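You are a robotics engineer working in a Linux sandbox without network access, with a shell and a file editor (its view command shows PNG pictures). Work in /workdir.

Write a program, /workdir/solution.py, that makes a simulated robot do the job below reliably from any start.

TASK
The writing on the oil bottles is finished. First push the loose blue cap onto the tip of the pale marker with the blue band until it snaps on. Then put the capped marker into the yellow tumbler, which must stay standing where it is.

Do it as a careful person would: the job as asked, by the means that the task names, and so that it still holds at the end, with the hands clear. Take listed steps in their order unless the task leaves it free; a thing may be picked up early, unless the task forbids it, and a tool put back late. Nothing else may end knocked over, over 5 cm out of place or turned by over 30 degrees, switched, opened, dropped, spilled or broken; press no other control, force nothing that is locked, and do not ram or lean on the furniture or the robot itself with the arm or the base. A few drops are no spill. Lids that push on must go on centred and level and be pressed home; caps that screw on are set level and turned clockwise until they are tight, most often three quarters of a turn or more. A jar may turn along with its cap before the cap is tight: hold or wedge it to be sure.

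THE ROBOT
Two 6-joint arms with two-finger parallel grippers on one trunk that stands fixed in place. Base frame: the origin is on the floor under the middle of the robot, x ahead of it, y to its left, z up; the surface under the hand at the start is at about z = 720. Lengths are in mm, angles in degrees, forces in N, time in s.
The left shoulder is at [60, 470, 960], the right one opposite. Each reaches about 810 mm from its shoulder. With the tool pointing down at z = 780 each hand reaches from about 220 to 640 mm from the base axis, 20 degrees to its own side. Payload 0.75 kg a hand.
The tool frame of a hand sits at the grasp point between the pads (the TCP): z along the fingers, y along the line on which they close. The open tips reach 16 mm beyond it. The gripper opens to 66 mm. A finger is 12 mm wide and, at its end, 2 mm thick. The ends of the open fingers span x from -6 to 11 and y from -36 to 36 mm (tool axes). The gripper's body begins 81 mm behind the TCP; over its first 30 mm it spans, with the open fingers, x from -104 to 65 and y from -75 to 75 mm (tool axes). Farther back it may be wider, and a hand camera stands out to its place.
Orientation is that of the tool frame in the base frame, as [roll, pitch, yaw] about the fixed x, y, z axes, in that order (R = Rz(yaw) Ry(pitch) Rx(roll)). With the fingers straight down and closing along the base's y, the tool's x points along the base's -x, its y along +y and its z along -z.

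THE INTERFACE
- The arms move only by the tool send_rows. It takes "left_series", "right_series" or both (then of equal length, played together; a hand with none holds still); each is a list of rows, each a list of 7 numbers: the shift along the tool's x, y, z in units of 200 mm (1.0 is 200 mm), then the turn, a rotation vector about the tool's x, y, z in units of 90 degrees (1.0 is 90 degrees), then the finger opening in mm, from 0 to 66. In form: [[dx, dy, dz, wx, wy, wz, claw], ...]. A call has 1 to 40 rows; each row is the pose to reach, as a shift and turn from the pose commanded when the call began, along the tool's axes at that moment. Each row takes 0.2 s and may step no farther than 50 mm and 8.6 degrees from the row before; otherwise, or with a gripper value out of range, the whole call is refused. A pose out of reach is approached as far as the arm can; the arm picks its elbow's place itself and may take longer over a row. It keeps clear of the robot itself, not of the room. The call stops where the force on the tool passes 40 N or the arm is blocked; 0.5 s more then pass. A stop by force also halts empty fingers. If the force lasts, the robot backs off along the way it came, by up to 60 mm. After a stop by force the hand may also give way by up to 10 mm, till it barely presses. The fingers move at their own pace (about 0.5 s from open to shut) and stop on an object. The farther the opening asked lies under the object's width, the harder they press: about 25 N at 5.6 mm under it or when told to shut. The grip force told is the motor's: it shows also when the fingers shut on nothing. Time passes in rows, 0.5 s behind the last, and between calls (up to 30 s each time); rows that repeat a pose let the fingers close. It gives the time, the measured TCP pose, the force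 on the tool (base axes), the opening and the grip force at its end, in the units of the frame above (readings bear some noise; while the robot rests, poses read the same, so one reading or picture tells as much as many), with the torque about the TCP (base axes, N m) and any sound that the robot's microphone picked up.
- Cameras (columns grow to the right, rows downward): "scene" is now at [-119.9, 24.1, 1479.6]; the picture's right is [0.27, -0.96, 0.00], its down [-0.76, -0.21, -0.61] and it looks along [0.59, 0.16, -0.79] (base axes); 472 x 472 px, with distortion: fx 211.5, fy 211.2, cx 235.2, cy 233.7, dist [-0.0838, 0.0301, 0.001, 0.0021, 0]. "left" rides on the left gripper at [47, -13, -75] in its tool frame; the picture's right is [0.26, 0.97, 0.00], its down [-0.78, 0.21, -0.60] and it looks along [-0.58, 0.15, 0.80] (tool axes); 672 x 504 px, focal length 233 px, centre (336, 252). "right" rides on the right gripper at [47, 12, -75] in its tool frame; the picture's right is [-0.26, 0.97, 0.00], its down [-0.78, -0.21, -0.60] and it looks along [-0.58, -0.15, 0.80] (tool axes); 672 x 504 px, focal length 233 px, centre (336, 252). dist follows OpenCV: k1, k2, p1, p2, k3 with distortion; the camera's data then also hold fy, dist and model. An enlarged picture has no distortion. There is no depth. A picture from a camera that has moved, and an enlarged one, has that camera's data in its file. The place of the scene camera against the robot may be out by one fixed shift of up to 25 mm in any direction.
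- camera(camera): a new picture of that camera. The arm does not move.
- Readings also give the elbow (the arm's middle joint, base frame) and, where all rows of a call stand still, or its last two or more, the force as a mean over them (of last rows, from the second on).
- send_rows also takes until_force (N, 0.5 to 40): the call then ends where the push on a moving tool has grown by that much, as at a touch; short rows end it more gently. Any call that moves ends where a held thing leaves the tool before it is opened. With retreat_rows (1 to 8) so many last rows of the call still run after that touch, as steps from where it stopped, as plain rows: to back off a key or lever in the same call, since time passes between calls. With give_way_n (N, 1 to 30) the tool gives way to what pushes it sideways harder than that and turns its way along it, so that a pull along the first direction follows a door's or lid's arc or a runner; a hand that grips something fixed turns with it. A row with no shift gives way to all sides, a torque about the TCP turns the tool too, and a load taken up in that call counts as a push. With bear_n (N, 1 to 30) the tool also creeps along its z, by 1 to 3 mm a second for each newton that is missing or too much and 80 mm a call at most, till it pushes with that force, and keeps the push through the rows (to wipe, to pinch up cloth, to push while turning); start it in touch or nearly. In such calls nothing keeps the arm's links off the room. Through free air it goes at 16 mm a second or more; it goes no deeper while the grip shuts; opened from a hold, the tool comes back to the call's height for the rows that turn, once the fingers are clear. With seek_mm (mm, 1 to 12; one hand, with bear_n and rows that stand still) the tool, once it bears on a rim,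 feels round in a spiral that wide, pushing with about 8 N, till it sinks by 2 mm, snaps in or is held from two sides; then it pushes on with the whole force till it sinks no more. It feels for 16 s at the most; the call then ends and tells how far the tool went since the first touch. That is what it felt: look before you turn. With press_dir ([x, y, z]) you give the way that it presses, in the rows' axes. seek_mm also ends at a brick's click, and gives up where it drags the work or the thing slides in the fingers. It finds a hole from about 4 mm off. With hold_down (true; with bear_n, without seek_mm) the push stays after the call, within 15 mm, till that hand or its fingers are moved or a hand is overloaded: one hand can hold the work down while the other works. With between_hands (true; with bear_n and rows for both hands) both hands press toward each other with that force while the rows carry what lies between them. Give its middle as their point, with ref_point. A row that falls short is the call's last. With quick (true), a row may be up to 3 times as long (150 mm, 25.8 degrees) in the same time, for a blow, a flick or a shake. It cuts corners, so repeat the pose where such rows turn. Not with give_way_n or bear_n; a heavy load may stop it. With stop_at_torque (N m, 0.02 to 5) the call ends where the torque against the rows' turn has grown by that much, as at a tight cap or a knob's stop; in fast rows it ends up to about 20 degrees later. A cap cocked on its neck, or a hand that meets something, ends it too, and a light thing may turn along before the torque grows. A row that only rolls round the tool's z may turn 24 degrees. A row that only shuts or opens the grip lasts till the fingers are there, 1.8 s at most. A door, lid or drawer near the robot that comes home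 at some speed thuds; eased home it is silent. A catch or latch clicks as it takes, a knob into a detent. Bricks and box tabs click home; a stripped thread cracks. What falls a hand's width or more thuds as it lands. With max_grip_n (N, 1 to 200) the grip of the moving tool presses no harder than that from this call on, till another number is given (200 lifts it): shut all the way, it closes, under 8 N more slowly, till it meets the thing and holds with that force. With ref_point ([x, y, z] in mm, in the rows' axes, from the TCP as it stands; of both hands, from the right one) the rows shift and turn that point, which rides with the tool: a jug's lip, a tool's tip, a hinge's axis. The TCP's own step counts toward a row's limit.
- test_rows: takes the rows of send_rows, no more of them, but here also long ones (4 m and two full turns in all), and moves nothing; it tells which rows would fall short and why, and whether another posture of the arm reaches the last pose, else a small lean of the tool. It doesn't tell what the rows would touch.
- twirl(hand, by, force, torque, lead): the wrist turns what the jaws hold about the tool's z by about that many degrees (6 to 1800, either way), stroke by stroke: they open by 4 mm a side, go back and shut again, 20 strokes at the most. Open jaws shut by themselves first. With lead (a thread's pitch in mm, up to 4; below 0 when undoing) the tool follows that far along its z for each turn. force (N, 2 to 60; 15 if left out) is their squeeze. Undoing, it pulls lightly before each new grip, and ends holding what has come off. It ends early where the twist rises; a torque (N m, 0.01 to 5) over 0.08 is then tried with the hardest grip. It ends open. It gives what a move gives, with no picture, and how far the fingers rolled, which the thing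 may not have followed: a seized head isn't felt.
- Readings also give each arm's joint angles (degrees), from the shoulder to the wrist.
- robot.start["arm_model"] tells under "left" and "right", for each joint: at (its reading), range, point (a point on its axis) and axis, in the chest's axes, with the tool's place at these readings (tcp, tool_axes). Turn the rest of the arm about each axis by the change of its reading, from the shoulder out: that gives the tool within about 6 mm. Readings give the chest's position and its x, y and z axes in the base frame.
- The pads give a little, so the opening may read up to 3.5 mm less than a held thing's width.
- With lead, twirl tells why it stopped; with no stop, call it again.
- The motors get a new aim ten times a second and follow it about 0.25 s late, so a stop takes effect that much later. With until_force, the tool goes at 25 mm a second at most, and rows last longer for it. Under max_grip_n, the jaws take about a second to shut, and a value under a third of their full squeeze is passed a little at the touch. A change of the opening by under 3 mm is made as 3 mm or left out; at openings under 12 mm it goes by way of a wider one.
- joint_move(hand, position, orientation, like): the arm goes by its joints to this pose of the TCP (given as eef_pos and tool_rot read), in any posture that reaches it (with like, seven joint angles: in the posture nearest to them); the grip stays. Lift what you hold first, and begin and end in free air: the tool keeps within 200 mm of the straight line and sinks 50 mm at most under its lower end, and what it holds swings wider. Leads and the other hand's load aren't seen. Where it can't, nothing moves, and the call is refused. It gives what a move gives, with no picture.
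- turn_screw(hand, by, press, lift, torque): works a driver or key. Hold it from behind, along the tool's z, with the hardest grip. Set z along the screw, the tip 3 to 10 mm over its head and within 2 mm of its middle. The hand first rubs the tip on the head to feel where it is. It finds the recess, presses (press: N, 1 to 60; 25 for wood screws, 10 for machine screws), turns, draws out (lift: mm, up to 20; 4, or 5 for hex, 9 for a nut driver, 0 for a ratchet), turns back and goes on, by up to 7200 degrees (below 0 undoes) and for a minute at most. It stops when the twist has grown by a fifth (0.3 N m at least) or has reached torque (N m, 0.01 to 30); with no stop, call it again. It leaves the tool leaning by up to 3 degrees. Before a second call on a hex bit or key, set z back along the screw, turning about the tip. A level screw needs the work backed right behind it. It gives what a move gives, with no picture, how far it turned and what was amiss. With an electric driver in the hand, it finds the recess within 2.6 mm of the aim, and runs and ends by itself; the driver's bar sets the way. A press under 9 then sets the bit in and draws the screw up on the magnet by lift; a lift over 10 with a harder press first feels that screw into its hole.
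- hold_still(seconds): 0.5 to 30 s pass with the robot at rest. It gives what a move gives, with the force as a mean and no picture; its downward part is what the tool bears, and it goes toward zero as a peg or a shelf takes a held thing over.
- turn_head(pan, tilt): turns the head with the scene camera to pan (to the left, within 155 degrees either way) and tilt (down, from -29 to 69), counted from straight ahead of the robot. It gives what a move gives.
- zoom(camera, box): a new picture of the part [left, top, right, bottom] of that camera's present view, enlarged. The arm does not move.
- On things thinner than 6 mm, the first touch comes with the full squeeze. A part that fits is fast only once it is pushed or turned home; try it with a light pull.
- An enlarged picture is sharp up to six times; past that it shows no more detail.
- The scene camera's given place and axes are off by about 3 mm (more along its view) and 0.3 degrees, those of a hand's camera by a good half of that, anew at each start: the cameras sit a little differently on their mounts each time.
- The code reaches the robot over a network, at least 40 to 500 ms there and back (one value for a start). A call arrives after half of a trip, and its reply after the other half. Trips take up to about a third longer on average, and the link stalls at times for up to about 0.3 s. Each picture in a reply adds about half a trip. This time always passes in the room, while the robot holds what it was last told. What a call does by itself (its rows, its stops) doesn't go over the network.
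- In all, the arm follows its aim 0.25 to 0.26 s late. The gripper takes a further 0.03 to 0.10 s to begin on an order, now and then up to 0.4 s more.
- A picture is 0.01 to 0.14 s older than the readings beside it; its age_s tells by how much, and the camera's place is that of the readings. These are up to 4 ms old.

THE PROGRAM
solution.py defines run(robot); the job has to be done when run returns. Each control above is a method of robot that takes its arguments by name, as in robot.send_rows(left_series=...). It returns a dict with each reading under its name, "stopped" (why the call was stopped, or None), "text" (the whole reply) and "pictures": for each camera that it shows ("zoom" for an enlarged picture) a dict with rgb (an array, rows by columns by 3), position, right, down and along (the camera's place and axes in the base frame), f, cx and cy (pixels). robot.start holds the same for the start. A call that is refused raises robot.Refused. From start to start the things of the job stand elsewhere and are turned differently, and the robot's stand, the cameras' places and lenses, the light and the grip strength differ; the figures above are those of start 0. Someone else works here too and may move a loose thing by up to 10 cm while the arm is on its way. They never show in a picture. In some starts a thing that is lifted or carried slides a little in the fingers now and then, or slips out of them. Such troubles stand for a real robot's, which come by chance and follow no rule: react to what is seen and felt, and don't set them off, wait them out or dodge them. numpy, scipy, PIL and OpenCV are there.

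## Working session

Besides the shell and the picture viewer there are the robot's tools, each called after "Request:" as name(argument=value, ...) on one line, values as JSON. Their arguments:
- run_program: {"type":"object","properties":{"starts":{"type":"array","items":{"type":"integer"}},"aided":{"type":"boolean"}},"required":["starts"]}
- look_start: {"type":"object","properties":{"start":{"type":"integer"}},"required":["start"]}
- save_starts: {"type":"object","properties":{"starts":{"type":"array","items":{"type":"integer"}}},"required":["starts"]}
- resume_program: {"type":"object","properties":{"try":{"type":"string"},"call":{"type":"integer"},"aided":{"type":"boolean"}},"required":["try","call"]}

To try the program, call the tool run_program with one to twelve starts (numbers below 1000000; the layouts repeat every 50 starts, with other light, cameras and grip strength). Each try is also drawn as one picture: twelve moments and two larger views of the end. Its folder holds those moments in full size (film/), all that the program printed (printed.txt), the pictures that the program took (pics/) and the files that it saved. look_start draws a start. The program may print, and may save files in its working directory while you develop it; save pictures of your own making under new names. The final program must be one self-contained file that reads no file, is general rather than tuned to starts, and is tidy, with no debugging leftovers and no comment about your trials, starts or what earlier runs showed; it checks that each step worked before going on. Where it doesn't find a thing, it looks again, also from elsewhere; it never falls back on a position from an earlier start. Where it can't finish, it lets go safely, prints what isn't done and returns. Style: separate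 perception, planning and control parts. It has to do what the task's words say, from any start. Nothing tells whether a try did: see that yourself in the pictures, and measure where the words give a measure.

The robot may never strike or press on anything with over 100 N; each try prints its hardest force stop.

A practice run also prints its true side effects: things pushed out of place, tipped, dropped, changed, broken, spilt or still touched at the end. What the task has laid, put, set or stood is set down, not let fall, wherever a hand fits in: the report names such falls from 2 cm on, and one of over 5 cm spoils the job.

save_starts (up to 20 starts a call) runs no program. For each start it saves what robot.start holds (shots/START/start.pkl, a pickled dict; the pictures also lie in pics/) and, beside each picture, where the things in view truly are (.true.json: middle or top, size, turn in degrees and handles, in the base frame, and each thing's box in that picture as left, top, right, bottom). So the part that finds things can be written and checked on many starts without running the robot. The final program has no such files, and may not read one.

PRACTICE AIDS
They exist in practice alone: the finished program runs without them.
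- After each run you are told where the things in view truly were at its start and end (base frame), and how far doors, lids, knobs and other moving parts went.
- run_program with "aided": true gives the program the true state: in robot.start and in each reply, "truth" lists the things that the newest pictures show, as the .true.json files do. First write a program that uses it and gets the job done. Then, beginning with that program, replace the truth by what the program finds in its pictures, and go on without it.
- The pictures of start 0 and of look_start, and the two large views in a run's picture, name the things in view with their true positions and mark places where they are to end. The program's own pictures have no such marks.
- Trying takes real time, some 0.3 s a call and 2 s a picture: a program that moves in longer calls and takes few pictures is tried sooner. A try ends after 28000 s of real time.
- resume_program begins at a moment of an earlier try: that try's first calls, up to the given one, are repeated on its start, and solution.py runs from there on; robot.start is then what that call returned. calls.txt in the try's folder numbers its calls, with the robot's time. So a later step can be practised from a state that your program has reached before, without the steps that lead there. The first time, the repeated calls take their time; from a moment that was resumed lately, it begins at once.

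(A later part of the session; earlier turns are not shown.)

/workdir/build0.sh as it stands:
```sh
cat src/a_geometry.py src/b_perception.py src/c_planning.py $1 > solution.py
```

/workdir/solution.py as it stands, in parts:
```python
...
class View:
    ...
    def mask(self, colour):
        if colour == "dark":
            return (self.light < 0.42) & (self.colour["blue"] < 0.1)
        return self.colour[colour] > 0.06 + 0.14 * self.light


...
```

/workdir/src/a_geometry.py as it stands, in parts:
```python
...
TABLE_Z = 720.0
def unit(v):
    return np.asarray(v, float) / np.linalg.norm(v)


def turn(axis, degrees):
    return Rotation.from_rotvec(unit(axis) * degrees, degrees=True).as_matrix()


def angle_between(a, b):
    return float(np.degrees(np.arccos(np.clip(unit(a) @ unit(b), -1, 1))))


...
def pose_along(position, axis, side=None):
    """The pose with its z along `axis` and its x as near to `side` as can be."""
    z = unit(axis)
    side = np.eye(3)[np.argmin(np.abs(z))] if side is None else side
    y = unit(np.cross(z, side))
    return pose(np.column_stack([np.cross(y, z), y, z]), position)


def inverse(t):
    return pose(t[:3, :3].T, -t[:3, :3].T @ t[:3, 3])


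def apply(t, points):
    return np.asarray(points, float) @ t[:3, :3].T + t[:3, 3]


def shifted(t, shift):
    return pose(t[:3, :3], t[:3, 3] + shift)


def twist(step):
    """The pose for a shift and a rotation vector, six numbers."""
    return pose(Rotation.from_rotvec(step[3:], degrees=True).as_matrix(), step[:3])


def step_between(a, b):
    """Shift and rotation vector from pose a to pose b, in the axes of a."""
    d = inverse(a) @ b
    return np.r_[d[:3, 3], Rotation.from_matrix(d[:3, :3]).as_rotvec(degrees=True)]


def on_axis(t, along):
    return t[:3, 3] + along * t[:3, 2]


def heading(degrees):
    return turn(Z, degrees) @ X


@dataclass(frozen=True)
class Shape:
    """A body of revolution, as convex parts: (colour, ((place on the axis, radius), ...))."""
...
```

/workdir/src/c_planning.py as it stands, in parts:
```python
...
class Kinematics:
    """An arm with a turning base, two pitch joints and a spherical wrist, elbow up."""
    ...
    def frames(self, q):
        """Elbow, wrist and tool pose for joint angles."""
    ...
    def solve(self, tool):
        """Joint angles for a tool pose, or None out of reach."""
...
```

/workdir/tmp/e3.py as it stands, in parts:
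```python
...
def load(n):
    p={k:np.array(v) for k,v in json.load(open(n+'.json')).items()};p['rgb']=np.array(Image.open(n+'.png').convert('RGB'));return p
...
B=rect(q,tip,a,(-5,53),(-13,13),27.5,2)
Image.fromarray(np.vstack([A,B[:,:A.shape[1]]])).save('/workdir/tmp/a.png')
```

```bash
cd /workdir; python3 - <<'E'
s=open('src/a_geometry.py').read()
s=s[:s.index('@dataclass(frozen=True)\nclass Shape')]
s+='''def aligned(t, axis):
    """The pose t, turned the shortest way so that its z lies along `axis`."""
    return pose(turn(np.cross(t[:3, 2], axis) + 1e-9, angle_between(t[:3, 2], axis)) @ t[:3, :3], t[:3, 3])


def along(distance):
    return pose(position=distance * Z)


def spun(degrees):
    return pose(turn(Z, degrees))


@dataclass(frozen=True)
class Part:
    """A convex part of one colour: rings (place on the axis, radius), set off along x by `offset`."""
    colour: str
    rings: tuple
    offset: float = 0.0


@dataclass(frozen=True)
class Shape:
    name: str
    parts: tuple
    start: float
    end: float
    radius: float

    @property
    def middle(self):
        return (self.start + self.end) / 2

    @property
    def has_clip(self):
        return any(part.offset for part in self.parts)


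def band(colour, start, end, radius=8.9):
    return Part(colour, ((start, radius), (end, radius)))


def cap_parts(top):
    return (Part("blue", ((top, 8.0), (top + 1, 8.8), (top + CAP_LENGTH, 9.5))),
            Part("blue", ((top + 2, 2.2), (top + 27, 2.2)), offset=10.2))


# The marker's axis runs from its nib to its rear end, the cap's from its top to its mouth.
MARKER_LENGTH, SHOULDER, CAP_LENGTH = 130.0, 31.0, 36.0
SEATED = SHOULDER - CAP_LENGTH      # where the top of a seated cap lies on the marker's axis
TIP = (Part("blue", ((0, 0.7), (3, 2), (6.8, 2))), Part("dark", ((6.8, 3.1), (14, 3.8))),
       Part("dark", ((14, 3.8), (18.7, 6.45), (25.5, 6.45))), band("pale", 25.5, SHOULDER, 6.95))
BARREL = (band("pale", SHOULDER, 103.3), band("green", 103.3, 106.3), band("pale", 106.3, 108.2),
          band("blue", 108.2, 114.2), band("pale", 114.2, 116.0), band("blue", 116.0, 117.4),
          band("pale", 117.4, MARKER_LENGTH))
BLUE_BAND = 111.2
MARKER = Shape("marker", TIP + BARREL, 0, MARKER_LENGTH, 9.0)
CAP = Shape("cap", cap_parts(0), 0, CAP_LENGTH, 9.5)
CAPPED = Shape("capped marker", cap_parts(SEATED) + BARREL, SEATED, MARKER_LENGTH, 9.3)
TUMBLER_HEIGHT, TUMBLER_FLOOR, TUMBLER_FOOT, TUMBLER_RIM = 141.0, 7.0, 30.3, 46.0
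TUMBLER = Shape("tumbler", (Part("yellow", ((0, TUMBLER_FOOT), (TUMBLER_HEIGHT, TUMBLER_RIM))),),
                0, TUMBLER_HEIGHT, TUMBLER_RIM)


def lying(shape, middle, direction):
    """The pose of a thing that lies on the table."""
    axis = heading(direction)
    return pose_along(np.r_[middle[:2], TABLE_Z + shape.radius] - shape.middle * axis, axis, Z)


def standing(shape, spot):
    """The pose of the tumbler on its foot, or of the cap on its mouth."""
    if shape is CAP:
        return pose_along(np.r_[spot[:2], TABLE_Z + CAP_LENGTH], -Z)
    return pose(position=np.r_[spot[:2], TABLE_Z])


def is_upright(place):
    return abs(place[2, 2]) > 0.7


class Trouble(Exception):
    """A step did not work out."""
'''
open('src/a_geometry.py','w').write(s)
E
cat > src/b_perception.py <<'E'


# ======================================================================================
# Perception
# ======================================================================================

class Unknown:
    """A pose to be fitted: a guess, and how far it may be out in its own axes."""

    def __init__(self, guess, shift=0.0, tilt=0.0):
        self.guess, self.step = guess, np.zeros(6)
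        self.spread = np.r_[np.broadcast_to(shift, 3), np.broadcast_to(tilt, 3)].astype(float)

    @property
    def pose(self):
        return self.guess @ twist(self.step)


class Chain:
    """A product of fixed poses and of poses that are being fitted."""

    def __init__(self, *links):
        self.links = links

    @property
    def pose(self):
        result = np.eye(4)
        for link in self.links:
            result = result @ (link if isinstance(link, np.ndarray) else link.pose)
        return result

    @property
    def unknowns(self):
        return [u for link in self.links if not isinstance(link, np.ndarray)
                for u in (link.unknowns if isinstance(link, Chain) else [link])]


def loose(shape, place, shift, tilt, about=None):
    """A thing that may shift any way, and tilt about a point of its axis."""
    about = shape.middle if about is None else about
    return Chain(Unknown(place @ along(about), shift, (tilt, tilt, 10 * shape.has_clip)), along(-about))


def resting(shape, place, shift, swing):
    """A thing that may slide and swing on the table."""
    spot = pose(position=on_axis(place, shape.middle))
    swing = 0 if is_upright(place) else swing
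    return Chain(Unknown(spot, (shift, shift, 0.3), (0.3, 0.3, swing)), inverse(spot) @ place,
                 Unknown(np.eye(4), 0, (0, 0, 10 * shape.has_clip)))


def camera_pose(picture):
    axes = np.column_stack([picture["right"], picture["down"], picture["along"]])
    return pose(Rotation.from_matrix(axes).as_matrix(), picture["position"])


def white_of(rgb):
    """The colour of the white table: that of the bright, nearly grey pixels."""
    pixels = rgb.reshape(-1, 3).astype(float)
    grey = pixels[np.ptp(pixels, axis=1) < 0.25 * pixels.max(axis=1)]
    light = grey.sum(axis=1)
    return np.median(grey[light >= np.percentile(light, 92)], axis=0)


def sample(image, pixels, order=1):
    return ndimage.map_coordinates(image, [pixels[..., 1] - 0.5, pixels[..., 0] - 0.5],
                                   order=order, mode="nearest")


class View:
    """A picture without distortion, its camera, and maps of how strongly it shows each colour."""

    def __init__(self, picture, white, camera):
        self.camera, self.pose = camera, camera.pose
        self.f, self.centre = picture["f"], np.array([picture["cx"], picture["cy"]], float)
        self.rgb = picture["rgb"]
        self.size = np.array(self.rgb.shape[1::-1])
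        smooth = cv2.GaussianBlur(self.rgb.astype(np.float32), (0, 0), 0.7)
        r, g, b = cv2.split(smooth / white.astype(np.float32))
        self.light = (r + g + b) / 3
        self.strength = {"blue": np.maximum(b - np.maximum(r, g), 0),
                         "green": np.maximum(g - np.maximum(r, b), 0) * 2,
                         "yellow": np.maximum(np.minimum(r, g) - b, 0)}
        self.mask = {colour: s > 0.06 + 0.14 * self.light for colour, s in self.strength.items()}
        self.strength["dark"] = np.maximum(0.7 - self.light, 0)
        self.mask["dark"] = (self.light < 0.42) & ~self.mask["blue"]

    def project(self, points, eye=None):
        local = apply(inverse(self.pose if eye is None else eye), points)
        return self.centre + self.f * local[..., :2] / np.maximum(local[..., 2:], 1.0)

    def at_height(self, pixel, z):
        ray = self.pose[:3, :3] @ np.r_[(np.asarray(pixel) - self.centre) / self.f, 1]
        return self.pose[:3, 3] + ray * (z - self.pose[2, 3]) / min(ray[2], -1e-3)

    def scale(self, point):
        """Pixels per mm at a point."""
        return self.f / max((point - self.pose[:3, 3]) @ self.pose[:3, 2], 20.0)

    def inside(self, pixels, margin=0):
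        return np.all((pixels >= margin) & (pixels <= self.size - margin), axis=-1)

    def blobs(self, colour, height):
        """Where the patches of a colour lie at a height, and their areas in square mm; largest first."""
        _, _, stats, centres = cv2.connectedComponentsWithStats(self.mask[colour].astype(np.uint8))
        spots = [self.at_height(centre + 0.5, height) for centre in centres[1:]]
        areas = [n / self.scale(spot) ** 2 for n, spot in zip(stats[1:, cv2.CC_STAT_AREA], spots)]
        return sorted(zip(spots, areas), key=lambda blob: -blob[1])


CIRCLE = np.array([heading(a) for a in np.arange(0, 360, 7.5)])


def paint(view, things):
    """Draw the parts of (shape, pose) things from far to near.

    Gives the picture of part numbers and, for each part, its thing's number, its colour and the
    corners of its outline in the thing's frame and in the picture.
    """
    order = []
    for number, (shape, place) in enumerate(things):
        eye = apply(inverse(place), view.pose[:3, 3])
        for part in shape.parts:
            beside = max(part.rings[0][0] - eye[2], eye[2] - part.rings[-1][0])
            order.append((np.linalg.norm(eye - shape.middle * Z), beside, number, part))
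    canvas, drawn = np.full(view.size[::-1], -1, np.int32), []
    for _, _, number, part in sorted(order, key=lambda entry: entry[:2], reverse=True):
        local = np.vstack([r * CIRCLE + [part.offset, 0, s] for s, r in part.rings])
        pixels = view.project(apply(things[number][1], local))
        if np.abs(pixels).max() < 2e4:
            hull = cv2.convexHull(pixels.astype(np.float32), returnPoints=False).ravel()
            cv2.fillConvexPoly(canvas, np.round((pixels[hull] - 0.5) * 16).astype(np.int32),
                               len(drawn), shift=4)
            drawn.append((number, part.colour, local[hull], pixels[hull]))
    return canvas, drawn


def best_shift(view, shape, place, reach):
    """The shift in pixels, of up to `reach` mm, that best lays a thing's colours on the picture's.

    Also gives how well they then match, up to 1.
    """
    canvas, drawn = paint(view, [(shape, place)])
    colours = np.array([colour for _, colour, _, _ in drawn] + ["none"])
    rows, columns = np.nonzero(canvas >= 0)
    if len(rows) < 12:
        return np.zeros(2), 0.0
    scale = view.scale(on_axis(place, shape.middle))
    rim, far = int(max(2, 2 * scale)), int(np.clip(reach * scale, 2, 250))
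    top, left = max(rows.min() - rim, 0), max(columns.min() - rim, 0)
    patch = canvas[top:rows.max() + rim + 1, left:columns.max() + rim + 1]
    score, total = np.zeros((2 * far + 1,) * 2), 1e-6
    for colour in sorted(set(colours) - {"pale", "none"}):
        body = (colours == colour)[patch].astype(np.float32)
        if body.sum() < 3:
            continue
        around = cv2.dilate(body, np.ones((2 * rim + 1,) * 2)) - body
        seen = np.pad(view.mask[colour], far)[top:top + len(patch) + 2 * far,
                                              left:left + patch.shape[1] + 2 * far]
        weight = 0.6 if colour in ("dark", "green") else 1.0
        score += weight * cv2.matchTemplate(seen.astype(np.float32),
                                            body / body.sum() - around / max(around.sum(), 1), cv2.TM_CCORR)
        total += weight
    distance = np.hypot(*(np.indices(score.shape) - far)) / far
    row, column = np.unravel_index(np.argmax(score * (1 - 0.1 * distance ** 2)), score.shape)
    return np.array([column, row], float) - far, float(score[row, column] / total)


@dataclass
class Edge:
    """Points on the visible outline of a coloured part, and how far outward the picture shows them."""
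    thing: int
    colour: str
    local: np.ndarray
    pixels: np.ndarray
    normals: np.ndarray
    scale: float
    offsets: np.ndarray = None
    found: np.ndarray = None
    hidden: np.ndarray = None


def outline(view, things):
    canvas, drawn = paint(view, things)
    colours = np.array([colour for _, colour, _, _ in drawn] + ["none"])
    edges = []
    for index, (number, colour, local, corners) in enumerate(drawn):
        if colour == "pale":
            continue
        place = things[number][1]
        scale = view.scale(apply(place, local.mean(axis=0)))
        closed, closed_local = np.vstack([corners, corners[:1]]), np.vstack([local, local[:1]])
        run = np.r_[0, np.cumsum(np.linalg.norm(np.diff(closed, axis=0), axis=1))]
        at = np.arange(0, run[-1], max(2.0, 0.7 * scale, run[-1] / 200))
        side = np.minimum(np.searchsorted(run, at, side="right") - 1, len(corners) - 1)
        points = np.column_stack([np.interp(at, run, column) for column in closed_local.T])
        pixels = view.project(apply(place, points))
        forward = closed[side + 1] - closed[side]
        normals = forward[:, ::-1] * [1, -1] / np.maximum(np.linalg.norm(forward, axis=1), 1e-6)[:, None]
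        inner, outer = (sample(canvas, pixels + k * normals, order=0) for k in (-1.2, 1.8))
        keep = view.inside(pixels, 3) & (inner == index) & (outer < index) & (colours[outer] != colour)
        if keep.any():
            edges.append(Edge(number, colour, points[keep], pixels[keep], normals[keep], scale))
    return edges


def match_edge(view, edge, reach):
    """Look up to `reach` mm across the outline for the step from the part's colour to a bright one.

    A step to something dark is no evidence, since a finger may cover the part there.
    """
    width = max(1.5, 0.35 * edge.scale)
    limit = max(reach * edge.scale, 2.5)
    offsets = np.linspace(-limit, limit, 2 * int(min(2 * limit, 60)) + 1)
    points = edge.pixels[:, None] + offsets[None, :, None] * edge.normals[:, None]
    across = width * edge.normals[:, None]
    inner, outer = (sample(view.strength[edge.colour], points + k * across) for k in (-1, 1))
    step = np.where(view.inside(points, 2) & (outer < 0.6 * inner), inner - outer, 0)
    best = np.argmax(step * (1 - 0.5 * (offsets / limit) ** 2), axis=1)
    height = step[np.arange(len(best)), best]
    near = np.abs(offsets[None] - offsets[best][:, None]) <= 1.5 * width
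    weights = np.maximum(step - 0.6 * height[:, None], 0) * near + 1e-9
    edge.offsets = (weights * offsets).sum(axis=1) / weights.sum(axis=1)
    beyond = edge.pixels + (edge.offsets + 1.5 * width)[:, None] * edge.normals
    edge.found = (height > 0.09) & (sample(view.light, beyond) > 0.36)
    edge.hidden = ~edge.found & (sample(view.light, edge.pixels + 1.5 * across[:, 0]) < 0.42)


def rough_match(view, number, shape, place, reach):
    """The place of a whole thing in a picture, as an Edge of one point taken in two directions."""
    shift, score = best_shift(view, shape, place, reach)
    middle = on_axis(place, shape.middle)
    normals = np.tile(np.eye(2), (10, 1))
    return Edge(number, "none", np.tile(shape.middle * Z, (20, 1)), np.tile(view.project(middle), (20, 1)),
                normals, 5 * view.scale(middle), normals @ shift, np.full(20, score > 0.3))


@dataclass
class Quality:
    """For each view and thing: the outline points that agree with the picture, and those that don't."""
    agree: np.ndarray
    differ: np.ndarray

    def share(self, thing, view=slice(None)):
        agree = self.agree[view, thing].sum()
        return agree / max(agree + self.differ[view, thing].sum(), 1)

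    def good(self, thing, view=slice(None)):
        return self.agree[view, thing].sum() >= 25 and self.share(thing, view) > 0.6


def fit(views, things, search=0, reaches=(5, 4, 3, 2, 1.2, 0.8)):
    """Adjust all unknown poses till the outlines of the (shape, Chain) things lie on the pictures' edges.

    With `search`, each thing is first looked for as a whole, that many mm around.
    """
    chains = [view.camera for view in views] + [chain for _, chain in things]
    unknowns = {id(u): u for chain in chains for u in chain.unknowns}.values()
    free = [(u, k) for u in unknowns for k in np.nonzero(u.spread)[0]]

    def placed():
        for view in views:
            view.pose = view.camera.pose
        return [(shape, chain.pose) for shape, chain in things]

    def match(reach):
        now = placed()
        found = [outline(view, now) for view in views]
        for view, edges in zip(views, found):
            for edge in edges:
                match_edge(view, edge, reach)
        return found

    def misses(found):
        now, out = placed(), [np.zeros(0)]
        for view, edges in zip(views, found):
            for e in edges:
                moved = view.project(apply(now[e.thing][1], e.local)) - e.pixels
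                out.append((((moved * e.normals).sum(axis=1) - e.offsets) / (0.5 + 0.1 * e.scale))[e.found])
        return np.concatenate(out)

    def adjust(found, softness):
        now = misses(found)
        slopes = np.zeros((len(now), len(free)))
        for column, (u, k) in enumerate(free):
            u.step[k] += 0.01
            slopes[:, column] = (misses(found) - now) / 0.01 * u.spread[k]
            u.step[k] -= 0.01
        before = np.array([u.step[k] / u.spread[k] for u, k in free])
        change = np.zeros(len(free))
        for soft in softness * np.array([4, 2, 1.2, 1.2, 1.2]):
            weighted = slopes.T * 0.1 / (1 + ((now + slopes @ change) / soft) ** 2) ** 2
            change = -np.linalg.solve(weighted @ slopes + np.eye(len(free)), weighted @ now + before)
        for (u, k), amount in zip(free, change):
            u.step[k] += amount * u.spread[k]

    if search:
        for reach in (search, search / 2):
            now = placed()
            adjust([[rough_match(view, n, *thing, reach) for n, thing in enumerate(now)] for view in views],
                   reach / 3)
    for reach in reaches:
        adjust(match(reach), reach)

    quality = Quality(*np.zeros((2, len(views), len(things))))
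    for row, edges in enumerate(match(1.5)):
        for e in edges:
            close = e.found & (np.abs(e.offsets) < 0.8 + 0.3 * e.scale)
            quality.agree[row, e.thing] += close.sum()
            quality.differ[row, e.thing] += np.sum(~close & ~e.hidden)
    return quality


def turned_to_clip(views, shape, place):
    """The pose, spun about its axis so that the cap's clip covers the most blue and the least else."""
    if not shape.has_clip:
        return place

    def cover(candidate):
        total = 0.0
        for view in views:
            canvas, drawn = paint(view, [(shape, candidate)])
            blue = np.array([colour == "blue" for _, colour, _, _ in drawn] + [False])[canvas]
            seen = view.mask["blue"][blue]
            total += (seen.sum() - np.sum(~seen & ~view.mask["dark"][blue])) / view.scale(place[:3, 3]) ** 2
        return total

    return max((place @ spun(a) for a in sorted(range(-180, 180, 15), key=abs)), key=cover)


def resting_guesses(shape, view, pixel):
    """The poses in which a thing may rest on the table with its main patch of colour at a pixel."""
    if shape is TUMBLER:
        return [standing(shape, view.at_height(pixel, TABLE_Z + 0.55 * TUMBLER_HEIGHT))]
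    spot = view.at_height(pixel, TABLE_Z + shape.radius)
    if shape is CAP:
        return ([standing(shape, view.at_height(pixel, TABLE_Z + CAP.middle))]
                + [lying(shape, spot, a) for a in range(0, 180, 15)])
    return [lying(shape, spot - (BLUE_BAND - shape.middle) * heading(a), a) for a in range(0, 360, 4)]


class Camera:
    """One of the robot's cameras; `mounting` gives the Chain of its true pose for a picture."""

    def __init__(self, robot, name, mounting):
        self.robot, self.name, self.mounting = robot, name, mounting
        self.whole = robot.start["pictures"][name]
        self.white = white_of(self.whole["rgb"])

    def box_round(self, eye, points, margin):
        """The part of the picture, in its proportions, that shows the points with `margin` mm to spare."""
        p, size = self.whole, np.array(self.whole["rgb"].shape[1::-1], float)
        local = apply(inverse(eye), points)
        depth = np.maximum(local[:, 2:], 30.0)
        flat = np.clip(np.vstack([(local[:, :2] + k * margin) / depth for k in (-1, 1)]), -1.5, 1.5)
        lens = np.array([[p["f"], 0, p["cx"]], [0, p.get("fy", p["f"]), p["cy"]], [0, 0, 1]], float)
        pixels = cv2.projectPoints(np.c_[flat, np.ones(len(flat))], np.zeros(3), np.zeros(3), lens,
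                                   np.asarray(p.get("dist", np.zeros(5)), float))[0][:, 0]
        low, high = np.clip(pixels.min(axis=0), 0, size), np.clip(pixels.max(axis=0), 0, size)
        half = size / 2 * np.clip(np.max((high - low) / size), 1 / 6, 0.96)
        middle = np.clip((low + high) / 2, half, size - half)
        return [int(v) for v in np.r_[middle - half, middle + half]]

    def look(self, points, margin):
        box = self.box_round(self.mounting(None).pose, np.atleast_2d(points), margin)
        picture = self.robot.zoom(camera=self.name, box=box)["pictures"]["zoom"]
        return View(picture, self.white, self.mounting(picture))

    def look_at(self, things, margin):
        return self.look([on_axis(place, s) for shape, place in things for s in (shape.start, shape.end)],
                         margin + max(shape.radius for shape, _ in things))


WORK_AREA = np.array([[170.0, -420.0], [680.0, 440.0]])
PATCH = {TUMBLER: ("yellow", 80, 2000, 20000), CAP: ("blue", 14, 100, 1400),
         MARKER: ("blue", 12, 20, 330), CAPPED: ("blue", 12, 20, 330)}     # colour, height, area limits


def view_of_table(camera):
    corners = [(x, y, z) for x, y in itertools.product(*WORK_AREA.T) for z in (TABLE_Z, TABLE_Z + 150)]
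    return camera.look(corners, 10)


def search_table(camera, wide, shapes):
    """Find one of some shapes with the same main patch on the table: (shape, pose, close view) or None."""
    colour, height, least, most = PATCH[shapes[0]]
    spots = [spot for spot, area in wide.blobs(colour, TABLE_Z + height)
             if least < area < most and np.all((WORK_AREA[0] < spot[:2]) & (spot[:2] < WORK_AREA[1]))]
    for spot in spots[:4]:
        view = camera.look(spot, shapes[0].end - shapes[0].start)
        near = min(view.blobs(colour, TABLE_Z + height) or [(spot, 0)],
                   key=lambda blob: np.linalg.norm(blob[0] - spot) + 50 * (blob[1] < least))[0]
        results = []
        for shape in shapes:
            guesses = resting_guesses(shape, view, view.project(near))
            guesses.sort(key=lambda guess: -best_shift(view, shape, guess, 5)[1])
            for guess in guesses[:3]:
                chain = resting(shape, guess, 10, 8)
                fit([view], [(shape, chain)], search=12, reaches=(4, 3, 2))
                chain = resting(shape, turned_to_clip([view], shape, chain.pose), 5, 5)
                quality = fit([view], [(shape, chain)], reaches=(2, 1.2, 0.8))
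                match = best_shift(view, shape, chain.pose, 1)[1]
                if quality.share(0) > 0.45 and match > 0.45:
                    results.append((quality.share(0) + match, shape, chain.pose))
        if results:
            return max(results, key=lambda result: result[0])[1:] + (view,)
    return None
E
python3 - <<'E'
s=open('/workdir/src/c_planning.py').read()
s+='''

def hand_spheres(opening):
    """Spheres (x, y, z, radius) in the tool frame that cover a hand; the first six are its fingertips."""
    finger = ((1.5, 1.5, 11, 5), (2, 3.5, 0, 8), (2, 6, -14, 11), (3, 9, -33, 17), (6, 12, -57, 25))
    return np.array([(x, side * (opening / 2 + y), z, r) for x, y, z, r in finger for side in (-1, 1)]
                    + [(x, y, -89, 21) for x in (-9, 9) for y in (-60, -30, 0, 30, 60)]
                    + [(46, y, -81, 17) for y in (-12, 12)]
                    + [(-45, 0, -112, 26), (-85, 0, -114, 32), (0, 0, -125, 35), (0, 0, -165, 35)], float)


FINGERTIPS = 6


def placed(t, spheres):
    return np.c_[apply(t, spheres[:, :3]), spheres[:, 3]]


def thing_spheres(shape, place):
    places = np.linspace(shape.start + 6, shape.end - 6, int((shape.end - shape.start) / 15) + 1)
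    return np.array([np.r_[on_axis(place, s), shape.radius] for s in places])


def gap(a, b):
    """The least distance between two sets of spheres."""
    if not len(a) or not len(b):
        return np.inf
    return float(np.min(np.linalg.norm(a[:, None, :3] - b[None, :, :3], axis=2) - a[:, None, 3] - b[None, :, 3]))


def sight_gap(eye, point, spheres):
    """How far the line of sight to a point passes from the spheres."""
    line = point - eye
    share = np.clip((spheres[:, :3] - eye) @ line / (line @ line), 0, 1)
    return float(np.min(np.linalg.norm(eye + share[:, None] * line - spheres[:, :3], axis=1) - spheres[:, 3]))


NO_SPHERES = np.zeros((0, 4))
PLATE_FRONT, PLATE_TOP = 190.0, 840.0       # the plate that the arms stand on
CLUTTER_FRONT, CLUTTER_TOP = 700.0, 960.0   # the far side of the table, where the bottles are


class Room:
    """What a hand has to keep clear of: the furniture, the tumbler and any further spheres."""

    def __init__(self, tumbler, others=NO_SPHERES):
        self.tumbler, self.others = tumbler, others

    def tumbler_gap(self, spheres):
        """The distance from the tumbler's wall, on either side of it."""
        local = spheres[:, :3] - self.tumbler[:3, 3]
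        points = np.c_[np.hypot(local[:, 0], local[:, 1]) - TUMBLER_FOOT, local[:, 2]]
        wall = np.array([TUMBLER_RIM - TUMBLER_FOOT, TUMBLER_HEIGHT])
        share = np.clip(points @ wall / (wall @ wall), 0, 1)
        return float(np.min(np.linalg.norm(points - share[:, None] * wall, axis=1) - spheres[:, 3]))

    def side_gap(self, spheres):
        """The distance from everything but the table's top."""
        x, _, z, r = spheres.T
        plate = np.maximum(x - PLATE_FRONT, z - PLATE_TOP) - r
        clutter = np.maximum(CLUTTER_FRONT - x, z - CLUTTER_TOP) - r
        return min(plate.min(), clutter.min(), self.tumbler_gap(spheres), gap(spheres, self.others))

    def gap(self, spheres):
        return min(self.side_gap(spheres), float(np.min(spheres[:, 2] - spheres[:, 3])) - TABLE_Z)


def shortfall(value, wanted):
    """A cost that is 0 from the wanted value on and 1 at zero."""
    return max(0.0, 1 - value / wanted) ** 2


def posture_cost(arm, q):
    """High near joint limits, and for a stretched arm, whose friction reads as a large force."""
    slack = arm.slack(q)
    return np.inf if slack < 2 else 3 * shortfall(slack, 20) + 4 * shortfall(q[2] - 20, 40)


PAD = np.array([1.5, 0.0, 16.0])    # the middle of the fingertips' ends, in the tool frame
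GRASP_OPENING = 40.0


@dataclass
class Grasp:
    """A tool pose in the frame of a thing, and what speaks against it."""
    tool: np.ndarray
    cost: float


def grasp_at(point, approach, camera_side, depth):
    """The tool pose with the fingertips `depth` beyond a point between them."""
    tool = pose_along(point, approach, camera_side)
    return tool @ pose(position=depth * Z - PAD)


def lying_grasps(shape, place, spots, leans):
    """Grasps across a lying thing. spots, leans: {place on the axis or lean toward its start: cost}."""
    axis = unit(place[:3, 2] * [1, 1, 0])
    for (s, spot_cost), (lean, lean_cost), roll, side in itertools.product(
            spots.items(), leans.items(), (0, -8, 8), (-1, 1)):
        approach = turn(axis, roll) @ turn(np.cross(Z, axis), lean) @ -Z
        point = on_axis(place, s)
        lowest = 4.5 * abs(np.sin(np.radians(lean))) + (GRASP_OPENING / 2 + 2) * abs(np.sin(np.radians(roll)))
        depth = (point[2] - TABLE_Z - 2.0 - lowest + 0.15 * abs(roll)) / -approach[2]
        yield Grasp(inverse(place) @ grasp_at(point, approach, side * axis, depth),
                    spot_cost + lean_cost + 0.1 * abs(roll))


def upright_cap_grasps(place, leans):
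    """Grasps of a standing cap's upper end, with the pads beside the clip."""
    point = on_axis(place, CAP.middle) + 8 * Z
    for direction, (lean, lean_cost) in itertools.product(range(0, 360, 10), leans.items()):
        side = heading(direction)
        closing = np.cross(Z, side)
        yield Grasp(inverse(place) @ grasp_at(point, turn(closing, lean) @ -Z, side, 11),
                    lean_cost + 3 * (closing @ place[:3, 0]) ** 2)


def grasps_to_use(shape, place):
    """The grasps from which a thing can be used: capped, put on, or stood in the tumbler."""
    if shape is MARKER:
        return lying_grasps(shape, place, {s: ((s - 68) / 35) ** 2 for s in range(58, 119, 10)},
                            {a: ((a - 10) / 35) ** 2 for a in (-30, -15, 0, 15, 30, 42)})
    if shape is CAPPED:
        return lying_grasps(shape, place, {118: 0}, {45: 0, 38: 0.6})
    if not is_upright(place):
        return lying_grasps(shape, place, {11: 0}, {-45: 0, -35: 0.3, -20: 1})
    return upright_cap_grasps(place, {a: (a / 25) ** 2 for a in (0, -15, 15, -30, 30)})


def choose_grasp(hand, room, place, grasps):
    """The best of some grasps for a hand, with its whole cost, or (None, inf)."""
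    best, least = None, np.inf
    for grasp in sorted(grasps, key=lambda g: g.cost):
        if grasp.cost >= least:
            break
        cost = grasp.cost
        for tool in (place @ grasp.tool, shifted(place @ grasp.tool @ along(-35), 10 * Z)):
            q = hand.posture_for(tool)
            cost += posture_cost(hand.arm, q) / 2
            if cost >= least:
                break
            spheres = hand.spheres(q, GRASP_OPENING, load=False)
            clear = min(room.side_gap(spheres), room.gap(spheres[FINGERTIPS:]) + 10)
            cost += 6 * shortfall(clear, 35) if clear > 7 else np.inf
        if cost < least:
            best, least = grasp, cost
    return best, least


def plan_route(hand, room, goal):
    """Postures by which a hand gets to a tool pose by its joints, as clear of the room as can be."""
    def gaps(a, b):
        count = int(np.abs(b - a).max() / 4) + 2
        return [room.gap(hand.spheres(q)) for q in np.linspace(a, b, count)]

    end = hand.posture_for(goal)
    if hand.arm.slack(end) < 0:
        raise Trouble(f"the {hand.side} hand can't reach its goal")
    wanted = min(30.0, room.gap(hand.spheres(hand.q)) - 2, room.gap(hand.spheres(end)) - 2)
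    best, most = None, -np.inf
    ways = ((0, 0), (50, 0), (100, 0), (60, 60), (150, 0), (120, 100), (200, 60))   # up, and back
    for first, last in sorted(itertools.product(ways, ways), key=lambda pair: sum(map(sum, pair))):
        vias = [hand.posture_for(shifted(tool, up * Z + back * unit((hand.arm.shoulder - tool[:3, 3]) * [1, 1, 0])))
                for tool, (up, back) in ((hand.pose, first), (goal, last)) if up]
        if all(hand.arm.slack(q) > 0 for q in vias):
            route = [hand.q] + vias + [end]
            clear = min(min(gaps(a, b)) for a, b in zip(route, route[1:]))
            if clear > most:
                best, most = route[1:], clear
            if clear >= wanted:
                break
    if most < min(wanted, 5):
        raise Trouble(f"there is no clear way for the {hand.side} hand")
    return best


def cap_on_axis(marker, cap, depth):
    """The cap's pose, in line with the marker, with its mouth `depth` past the nib's point."""
    return pose(aligned(cap, marker[:3, 2])[:3, :3], on_axis(marker, depth - CAP_LENGTH))


def plan_meeting(marker_hand, cap_hand, room, eye):
    """Where and how the hands bring marker and cap in line: the poses of the marker and the cap on it.

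    Both arms should be at ease there and clear of each other, with the joint in the scene camera's sight.
    """
    def options(hand, frames, sights):
        found = []
        for roll in range(0, 360, 20):
            cost, spheres = 0.0, None
            for frame in frames:
                q = hand.posture_for(frame @ spun(roll) @ inverse(hand.grip))
                cost += posture_cost(hand.arm, q) / len(frames)
                if np.isinf(cost):
                    break
                spheres = hand.spheres(q, load=False)
                clear = room.gap(spheres)
                cost += 4 * shortfall(clear, 55) if clear > 22 else np.inf
            if np.isfinite(cost):
                cost += sum(weight * shortfall(max(sight_gap(eye, point, spheres), 0), 22)
                            for point, weight in sights)
                cost += np.abs(q - hand.q)[3:].sum() / 400
                camera = hand.pose_at(q) @ hand.mount
                cost += 1.5 * shortfall(max(-unit(joint - camera[:3, 3])[2], 0), 0.4)
                found.append((cost, roll, spheres))
        return sorted(found, key=lambda option: option[0])[:3]

    best, least = None, np.inf
    for z, x, y, direction, slope in itertools.product((800, 850, 900, 960), (310, 370), (-90, -20, 50),
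                                                       (70, 90, 110), (0, 20, 40)):
        cost = (z - 800) / 120 + abs(direction - 90) / 80
        if cost >= least:
            continue
        joint = np.array([x, y, z], float)
        axis = turn(np.cross(Z, heading(direction)), slope) @ heading(direction)
        marker = pose_along(joint, axis, Z)
        if on_axis(marker, MARKER_LENGTH)[2] < TABLE_Z + 35:
            continue
        sights = [(on_axis(marker, s), weight) for s, weight in ((-10, 2), (15, 3), (BLUE_BAND, 0.7))]
        holds = options(marker_hand, [marker], sights)
        if not holds or cost + holds[0][0] >= least:
            continue
        pushes = options(cap_hand, [marker @ along(-CAP_LENGTH - 35), marker @ along(SEATED)], sights[:2])
        for (cost_a, roll_a, a), (cost_b, roll_b, b) in itertools.product(holds, pushes):
            apart = gap(a, b)
            total = cost + cost_a + cost_b + 3 * shortfall(apart, 30)
            if apart > 10 and total < least:
                best, least = (marker @ spun(roll_a), marker @ along(SEATED) @ spun(roll_b)), total
    if best is None:
        raise Trouble("there is no place where the hands can meet")
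    return best
'''
open('/workdir/src/c_planning.py','w').write(s)
E
cat > src/d_control.py <<'E'


# ======================================================================================
# Control
# ======================================================================================

ROW_UNITS = np.array([200.0] * 3 + [90.0] * 3)


class Offsets:
    """What an arm's readings are out by: six joint angles, and a shift against the scene camera."""
    SPREAD = np.array([1.0, 0.7, 1.0, 3.0, 2.0, 3.5, 10.0, 10.0, 5.0])

    def __init__(self, hand, share):
        self.hand, self.q, self.before = hand, hand.q.copy(), hand.offsets.copy()
        self.step, self.spread = np.zeros(9), share * self.SPREAD

    @property
    def values(self):
        return self.before + self.step

    @property
    def pose(self):
        return shifted(self.hand.arm.frames(self.q + self.values[:6])[2], self.values[6:])


class Hand:
    """One arm with its gripper and camera. It is sent to true poses, and makes up for its joints' friction."""

    def __init__(self, robot, side):
        self.robot, self.side = robot, side
        self.arm = Kinematics(robot.start["arm_model"][side], np.array(robot.start["chest position"], float))
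        self.offsets = np.zeros(9)
        self.extra_lag = np.zeros((2, 6))
        self.held, self.grip = None, None       # the shape in the fingers and its pose in the tool frame
        self.opening = 66.0
        self.note(robot.start)
        self.command = self.q.copy()
        self.mount = inverse(self.arm.frames(self.q)[2]) @ camera_pose(robot.start["pictures"][side])
        self.doubt = None
        self.camera = Camera(robot, side, self.mounting)

    # ---- where it is

    def note(self, reply):
        rotation = Rotation.from_euler("xyz", reply[self.side + "_tool_rot"], degrees=True).as_matrix()
        self.note_pose(pose(rotation, reply[self.side + "_eef_pos"]))
        self.width, self.force = reply[self.side + "_gripper_width"], np.array(reply[self.side + "_force"])

    def note_pose(self, reading):
        q = self.arm.solve(reading)
        self.q = self.q if q is None else q

    def mounting(self, picture):
        if picture is not None:
            self.note_pose(camera_pose(picture) @ inverse(self.mount))
        return Chain(self.pose, self.mount)

    def pose_at(self, q):
        return shifted(self.arm.frames(q + self.offsets[:6])[2], self.offsets[6:])

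    @property
    def pose(self):
        return self.pose_at(self.q)

    def posture_for(self, tool):
        q = self.arm.solve(shifted(tool, -self.offsets[6:]))
        return None if q is None else q - self.offsets[:6]

    def spheres(self, q, opening=None, load=True):
        """Spheres that cover the hand, the forearm and what is held, in a posture."""
        elbow, wrist, tool = self.arm.frames(q + self.offsets[:6])
        parts = [placed(tool, hand_spheres(self.width if opening is None else opening)),
                 np.c_[np.linspace(wrist, elbow, 7), np.full(7, 40.0)]]
        if load and self.held:
            parts.append(thing_spheres(self.held, tool @ self.grip))
        return np.vstack(parts) + np.r_[self.offsets[6:], 0]

    # ---- moving

    def lag(self, q):
        """By how much each joint stays over its command after it moved down the scale, and up it."""
        out = np.hypot(*(self.arm.frames(q)[1] - self.arm.shoulder)[:2])
        return self.extra_lag + [[0.13, 0.9 + 0.0039 * out, 0.8, 0.3, 0.3, 0.2],
                                 [-0.13, 0.2, -0.25, -0.3, -0.3, -0.2]]

    def send(self, rows, **options):
        reply = self.robot.send_rows(**{self.side + "_series": [[float(v) for v in row] for row in rows]}, **options)
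        self.note(reply)
        if reply["stopped"]:
            self.command = self.q.copy()
        return reply

    def follow(self, postures, pace=25.0):
        """Go through postures at `pace` mm a row, with each joint's command ahead by its dead band."""
        commands, q, over = [], self.q, self.q - self.command
        ways = np.full(6, -1)
        for goal in postures:
            moving = np.abs(goal - q) > 0.04
            ways[moving] = (goal > q)[moving]
            span = step_between(self.arm.frames(q)[2], self.arm.frames(goal)[2])
            count = int(max(np.linalg.norm(span[:3]) / pace, np.abs(goal - q).max() / (0.25 * pace))) + 1
            for between in np.linspace(q, goal, count + 1)[1:]:
                over = np.where(moving, self.lag(between)[ways, range(6)], over)
                commands.append(between - over)
            q = goal
        self.play(commands)
        missed = np.where(ways >= 0, self.q - q, 0)
        self.extra_lag[ways, range(6)] = np.clip(self.extra_lag[ways, range(6)] + 0.7 * missed, -0.8, 0.8)

    def play(self, commands):
        """Send joint commands as rows of tool poses, within the limits of rows and calls."""
        dense, last = [], self.command
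        for command in commands:
            span = step_between(self.arm.frames(last)[2], self.arm.frames(command)[2])
            count = int(max(np.linalg.norm(span[:3]) / 40, np.linalg.norm(span[3:]) / 7.5)) + 1
            dense += list(np.linspace(last, command, count + 1)[1:])
            last = command
        while dense:
            start = self.arm.frames(self.command)[2]
            steps = [step_between(start, self.arm.frames(command)[2]) for command in dense[:40]]
            steps = list(itertools.takewhile(lambda step: np.linalg.norm(step[3:]) < 150, steps))
            self.command, dense = dense[len(steps) - 1], dense[len(steps):]
            reply = self.send([np.r_[step / ROW_UNITS, self.opening] for step in steps])
            if reply["stopped"]:
                raise Stopped(reply["stopped"])

    def glide(self, goal, pace=12.0, tolerance=None, point=(0, 0, 0)):
        """Go straight to a tool pose; with a tolerance, correct till a point of the tool is that near."""
        start = self.pose
        span = step_between(start, goal)
        count = int(max(np.linalg.norm(span[:3]) / 25, np.linalg.norm(span[3:]) / 8)) + 1
        postures = [self.posture_for(start @ twist(span * k / count)) for k in range(1, count + 1)]
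        if any(self.arm.slack(q) < -6 for q in postures):
            raise Trouble(f"the {self.side} hand can't go straight to its goal")
        self.follow(postures, pace)
        for _ in range(6 if tolerance else 0):
            if np.linalg.norm(apply(self.pose, point) - apply(goal, point)) < tolerance:
                break
            self.follow(postures[-1:], pace)

    def travel(self, room, goal):
        """Go to a tool pose by a clear way."""
        self.follow(plan_route(self, room, goal))

    def set_fingers(self, opening):
        self.opening = opening
        return self.send([np.r_[np.zeros(6), opening]] * 3)


class Stopped(Trouble):
    """The robot ended a move early."""
E
cat > src/debug.py <<'E'


# ---- development only
import pickle, time
from PIL import Image
np.set_printoptions(precision=1, suppress=True, linewidth=200)
_fit = fit
_n = [0]
def draw(view, things, reach=1.5):
    im = view.rgb.copy()
    for e in outline(view, things):
        match_edge(view, e, reach)
        for p, o, f, h in zip(e.pixels, e.offsets, e.found, e.hidden):
            c = (0,255,0) if f and abs(o) < 0.8+0.3*e.scale else (255,160,0) if f else (255,0,255) if h else (255,0,0)
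            cv2.circle(im, tuple(int(v) for v in np.floor(p)), 1, c, -1)
    return im
def fit(views, things, *a, **k):
    q = _fit(views, things, *a, **k)
    import inspect
    who = inspect.stack()[1].function
    if who != 'search_table':
        _n[0] += 1
        now = [(s, c.pose) for s, c in things]
        ims = [draw(v, now) for v in views]
        ims = [np.pad(i, ((0, 504-len(i)), (0, 0), (0, 0))) for i in ims]
        Image.fromarray(np.hstack(ims)).save(f'fit_{_n[0]:03d}_{who}.jpg', quality=88)
        print(f'  fit {_n[0]} {who}', [s.name for s, _ in things], 'agree', q.agree.astype(int).tolist(), 'differ', q.differ.astype(int).tolist())
    return q
E
cat > dev.py <<'E'
import pickle,json,glob,sys
from PIL import Image
for f in ['a_geometry','b_perception','c_planning','d_control']: exec(open(f'/workdir/src/{f}.py').read())
np.set_printoptions(precision=2,suppress=True,linewidth=200)
def loadpic(n):
    p={k:(np.array(v) if isinstance(v,list) else v) for k,v in json.load(open(n+'.json')).items()};p['rgb']=np.array(Image.open(n+'.png').convert('RGB'));return p
def draw(view,things,up=1,reach=1.5):
    im=cv2.resize(view.rgb,None,fx=up,fy=up,interpolation=cv2.INTER_CUBIC)
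    for e in outline(view,things):
        match_edge(view,e,reach)
        for p,o,f,h in zip(e.pixels,e.offsets,e.found,e.hidden):
            c=(0,255,0) if f and abs(o)<0.8+0.3*e.scale else (255,160,0) if f else (255,0,255) if h else (255,0,0)
            cv2.circle(im,tuple(np.floor(p*up).astype(int)),1,c,-1)
    return im
def sheet(ims,cols,name='/workdir/tmp/a.png',size=None):
    if size: ims=[cv2.resize(i,(int(i.shape[1]*size/i.shape[0]),size),interpolation=cv2.INTER_AREA) for i in ims]
    H=max(i.shape[0] for i in ims);W=max(i.shape[1] for i in ims)
    out=np.zeros((H*((len(ims)+cols-1)//cols),W*cols,3),np.uint8)
    for k,i in enumerate(ims): out[k//cols*H:k//cols*H+i.shape[0],k%cols*W:k%cols*W+i.shape[1]]=i
    Image.fromarray(out).save(name)
E
cat > show.py <<'E'
import sys,glob,numpy as np,cv2
from PIL import Image
# show.py RUN cols height n1 n2 ...   (fit pictures by number)
run=glob.glob(f'/workdir/runs/{sys.argv[1]}*')[0];cols=int(sys.argv[2]);H=int(sys.argv[3])
fs=[]
for a in sys.argv[4:]:
    fs+=sorted(glob.glob(f'{run}/fit_{int(a):03d}_*')) if a.isdigit() else sorted(glob.glob(f'{run}/{a}'))
ims=[]
for f in fs:
    i=np.array(Image.open(f).convert('RGB'));i=cv2.resize(i,(int(i.shape[1]*H/i.shape[0]),H),interpolation=cv2.INTER_AREA)
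    cv2.putText(i,f.split('/')[-1][:-4],(3,13),0,.45,(255,0,0));ims.append(i)
rows=[np.hstack(ims[k:k+cols]) for k in range(0,len(ims),cols)];W=max(r.shape[1] for r in rows)
Image.fromarray(np.vstack([np.pad(r,((0,0),(0,W-r.shape[1]),(0,0))) for r in rows])).save('/workdir/tmp/a.png')
E
cat > tmp/e7.py <<'E'
exec(open('/workdir/dev.py').read())
import time
class Fake: pass
for s in range(20):
    r=Fake();r.start=pickle.load(open(f'/workdir/shots/{s}/start.pkl','rb'))
    T={o['name']:np.array(o['centre']) for o in json.load(open(f'/workdir/shots/{s}/pics/000_scene.true.json'))['things']}
    L,R=Hand(r,'left'),Hand(r,'right')
    room=Room(standing(TUMBLER,T['yellow tumbler']))
    mk=lying(MARKER,T['blue marker'],88);cap=pose_along(T['blue marker cap']+[0,0,18],-Z,-Y)
    t=time.time()
    g,c=choose_grasp(L,room,mk,grasps_to_use(MARKER,mk));g2,c2=choose_grasp(R,room,cap,grasps_to_use(CAP,cap))
    if g is None: print(s,'none');continue
    tool=mk@g.tool
    print(s,(T['yellow tumbler']-T['blue marker'])[:2],'mk %.1f'%c,'s=%.0f'%g.tool[2,3],'z',tool[:3,2],'x',tool[:3,0].round(1),'clear %.0f'%room.side_gap(L.spheres(L.posture_for(tool),40)),'cap %.1f'%c2,(cap@g2.tool)[:3,0].round(1),end=' ')
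    L.q=L.posture_for(tool);R.q=R.posture_for(cap@g2.tool);L.held,L.grip,R.held,R.grip=MARKER,inverse(g.tool),CAP,inverse(g2.tool);L.width=R.width=18
    m,k=plan_meeting(L,R,room,r.start['pictures']['scene']['position'])
    print('meet',m[:3,3],m[:3,2],L.posture_for(m@inverse(L.grip)).round(),R.posture_for(k@inverse(R.grip)).round(),'%.1fs'%(time.time()-t))
E
python3 tmp/e7.py
```

```text
0 [ 34. 172.] mk 0.0 s=69 z [-0.01 -0.26 -0.97] x [ 0.   1.  -0.3] clear 48 cap 0.0 [0. 1. 0.] meet [370. -20. 850.] [0. 1. 0.] [-44.  42.  67. -25.  76.  51.] [ 39.  48. 105. 126.  73. -38.] 1.9s
1 [ 49. 175.] mk 0.0 s=69 z [-0.01 -0.26 -0.97] x [ 0.   1.  -0.3] clear 54 cap 0.0 [0. 1. 0.] meet [370.  50. 900.] [0. 1. 0.] [-38.  30.  80. -25.  78.  56.] [ 46.  45.  95. 128.  63. -10.] 2.1s
2 [-30. 187.] mk 0.0 s=69 z [-0.01 -0.26 -0.97] x [ 0.   1.  -0.3] clear 62 cap 0.0 [0. 1. 0.] meet [370. -20. 850.] [0. 1. 0.] [-44.  43.  67. -25.  75.  51.] [ 39.  48. 105. 126.  73. -38.] 2.1s
3 [ 10. 178.] mk 0.0 s=69 z [-0.01 -0.26 -0.97] x [ 0.   1.  -0.3] clear 52 cap 0.0 [0. 1. 0.] meet [370. -20. 850.] [0. 1. 0.] [-44.  43.  67. -25.  76.  51.] [ 39.  48. 105. 126.  73. -38.] 2.1s
4 [117.  85.] mk 0.2 s=59 z [ 0.  0. -1.] x [-0. -1.  0.] clear 37 cap 0.0 [0. 1. 0.] meet [370. -90. 850.] [-0.32  0.88 -0.34] [ -51.   46.   65.  -30.   60. -145.] [ 28.  40. 101.  83.  69.  21.] 2.0s
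5 [ 37. 181.] mk 0.0 s=69 z [-0.01 -0.26 -0.97] x [ 0.   1.  -0.3] clear 57 cap 0.0 [0. 1. 0.] meet [370.  50. 900.] [0. 1. 0.] [-38.  30.  80. -25.  78.  56.] [ 46.  45.  95. 128.  63. -10.] 1.9s
6 [ 97. -29.] mk 0.7 s=95 z [-0.02 -0.5  -0.87] x [-0.  -0.9  0.5] clear 37 cap 0.0 [0. 1. 0.] meet [370. -20. 850.] [ 0.    0.94 -0.34] [-38.  31. 110. -86.  37. -55.] [ 40.  38. 106. 112.  51.  -5.] 2.0s
7 [ 56. 132.] mk 0.2 s=66 z [ 0.  0. -1.] x [0. 1. 0.] clear 36 cap 0.0 [0. 1. 0.] meet [370. -90. 850.] [-0.32  0.88 -0.34] [-51.  45.  68. -30.  58.  36.] [ 28.  40. 101.  84.  69.  21.] 2.0s
8 [87. 68.] mk 0.9 s=54 z [ 0.01  0.26 -0.97] x [0.  1.  0.3] clear 30 cap 1.0 [-0.3 -0.9  0.3] meet [310. -20. 850.] [ 0.    0.94 -0.34] [-53.  44.  68. -18.  78.  48.] [ 42.  42. 111. 116.  68. -13.] 1.6s
9 [-66. 143.] mk 0.1 s=67 z [ 0.  0. -1.] x [0. 1. 0.] clear 51 cap 0.0 [0. 1. 0.] meet [370. -20. 850.] [ 0.    0.94 -0.34] [-43.  44.  70. -30.  70.  62.] [ 40.  38. 106. 112.  51.  -5.] 2.0s
10 [ 30. 166.] mk 0.1 s=59 z [-0.01 -0.26 -0.97] x [ 0.   1.  -0.3] clear 51 cap 0.0 [0. 1. 0.] meet [370.  50. 900.] [0. 1. 0.] [-39.  31.  78. -25.  78.  55.] [ 46.  45.  95. 128.  63. -10.] 2.0s
11 [ 85. -17.] mk 1.2 s=105 z [-0.02 -0.5  -0.87] x [-0.  -0.9  0.5] clear 30 cap 0.0 [0. 1. 0.] meet [370. -20. 850.] [ 0.    0.94 -0.34] [-37.  31. 111. -87.  38. -53.] [ 40.  38. 106. 112.  51.  -5.] 1.9s
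12 [ 14. 142.] mk 0.1 s=67 z [ 0.  0. -1.] x [0. 1. 0.] clear 36 cap 0.0 [0. 1. 0.] meet [370. -90. 850.] [-0.32  0.88 -0.34] [-51.  45.  68. -30.  58.  36.] [ 28.  40. 101.  84.  69.  21.] 1.9s
13 [105.  57.] mk 1.1 s=54 z [ 0.01  0.26 -0.97] x [0.  1.  0.3] clear 33 cap 0.0 [0. 1. 0.] meet [310. -20. 850.] [-0.32  0.88 -0.34] [-54.  37.  79. -21.  67.  31.] [ 41.  39. 104.  94.  62.  20.] 1.8s
14 [121. 177.] mk 0.0 s=72 z [-0.01 -0.26 -0.97] x [-0.  -1.   0.3] clear 56 cap 0.0 [0. 1. 0.] meet [370. -90. 850.] [ 0.    0.94 -0.34] [ -45.   49.   67.  -45.   62. -113.] [ 32.  34. 116. 108.  57. -10.] 2.1s
15 [ 13. 184.] mk 0.0 s=69 z [-0.01 -0.26 -0.97] x [ 0.   1.  -0.3] clear 58 cap 0.0 [0. 1. 0.] meet [370.  50. 900.] [0. 1. 0.] [-38.  30.  80. -25.  78.  56.] [ 46.  45.  95. 128.  63. -10.] 2.0s
16 [87. 40.] mk 4.6 s=53 z [ 0.14  0.25 -0.96] x [-0.   1.   0.3] clear 15 cap 0.0 [0. 1. 0.] meet [310. -20. 850.] [ 0.    0.94 -0.34] [-55.  39.  74. -13.  70.  43.] [ 46.  33. 117. 123.  51. -14.] 2.0s
17 [  4. 198.] mk 0.2 s=69 z [-0.01 -0.26 -0.97] x [ 0.   1.  -0.3] clear 32 cap 1.0 [-0.3 -0.9  0.3] meet [370. -20. 900.] [0. 1. 0.] [-44.  39.  63. -25.  82.  48.] [ 37.  49.  97. 119.  86. -12.] 2.2s
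18 [100.  91.] mk 0.2 s=56 z [ 0.  0. -1.] x [0. 1. 0.] clear 37 cap 0.0 [0. 1. 0.] meet [370. -20. 850.] [ 0.    0.94 -0.34] [-44.  45.  68. -30.  71.  60.] [ 40.  38. 106. 112.  51.  -5.] 2.0s
19 [ 49. 193.] mk 0.1 s=69 z [-0.01 -0.26 -0.97] x [ 0.   1.  -0.3] clear 71 cap 0.0 [0. 1. 0.] meet [370. -20. 850.] [0. 1. 0.] [-44.  42.  67. -25.  76.  51.] [ 39.  48. 105. 126.  73. -38.] 2.0s
```

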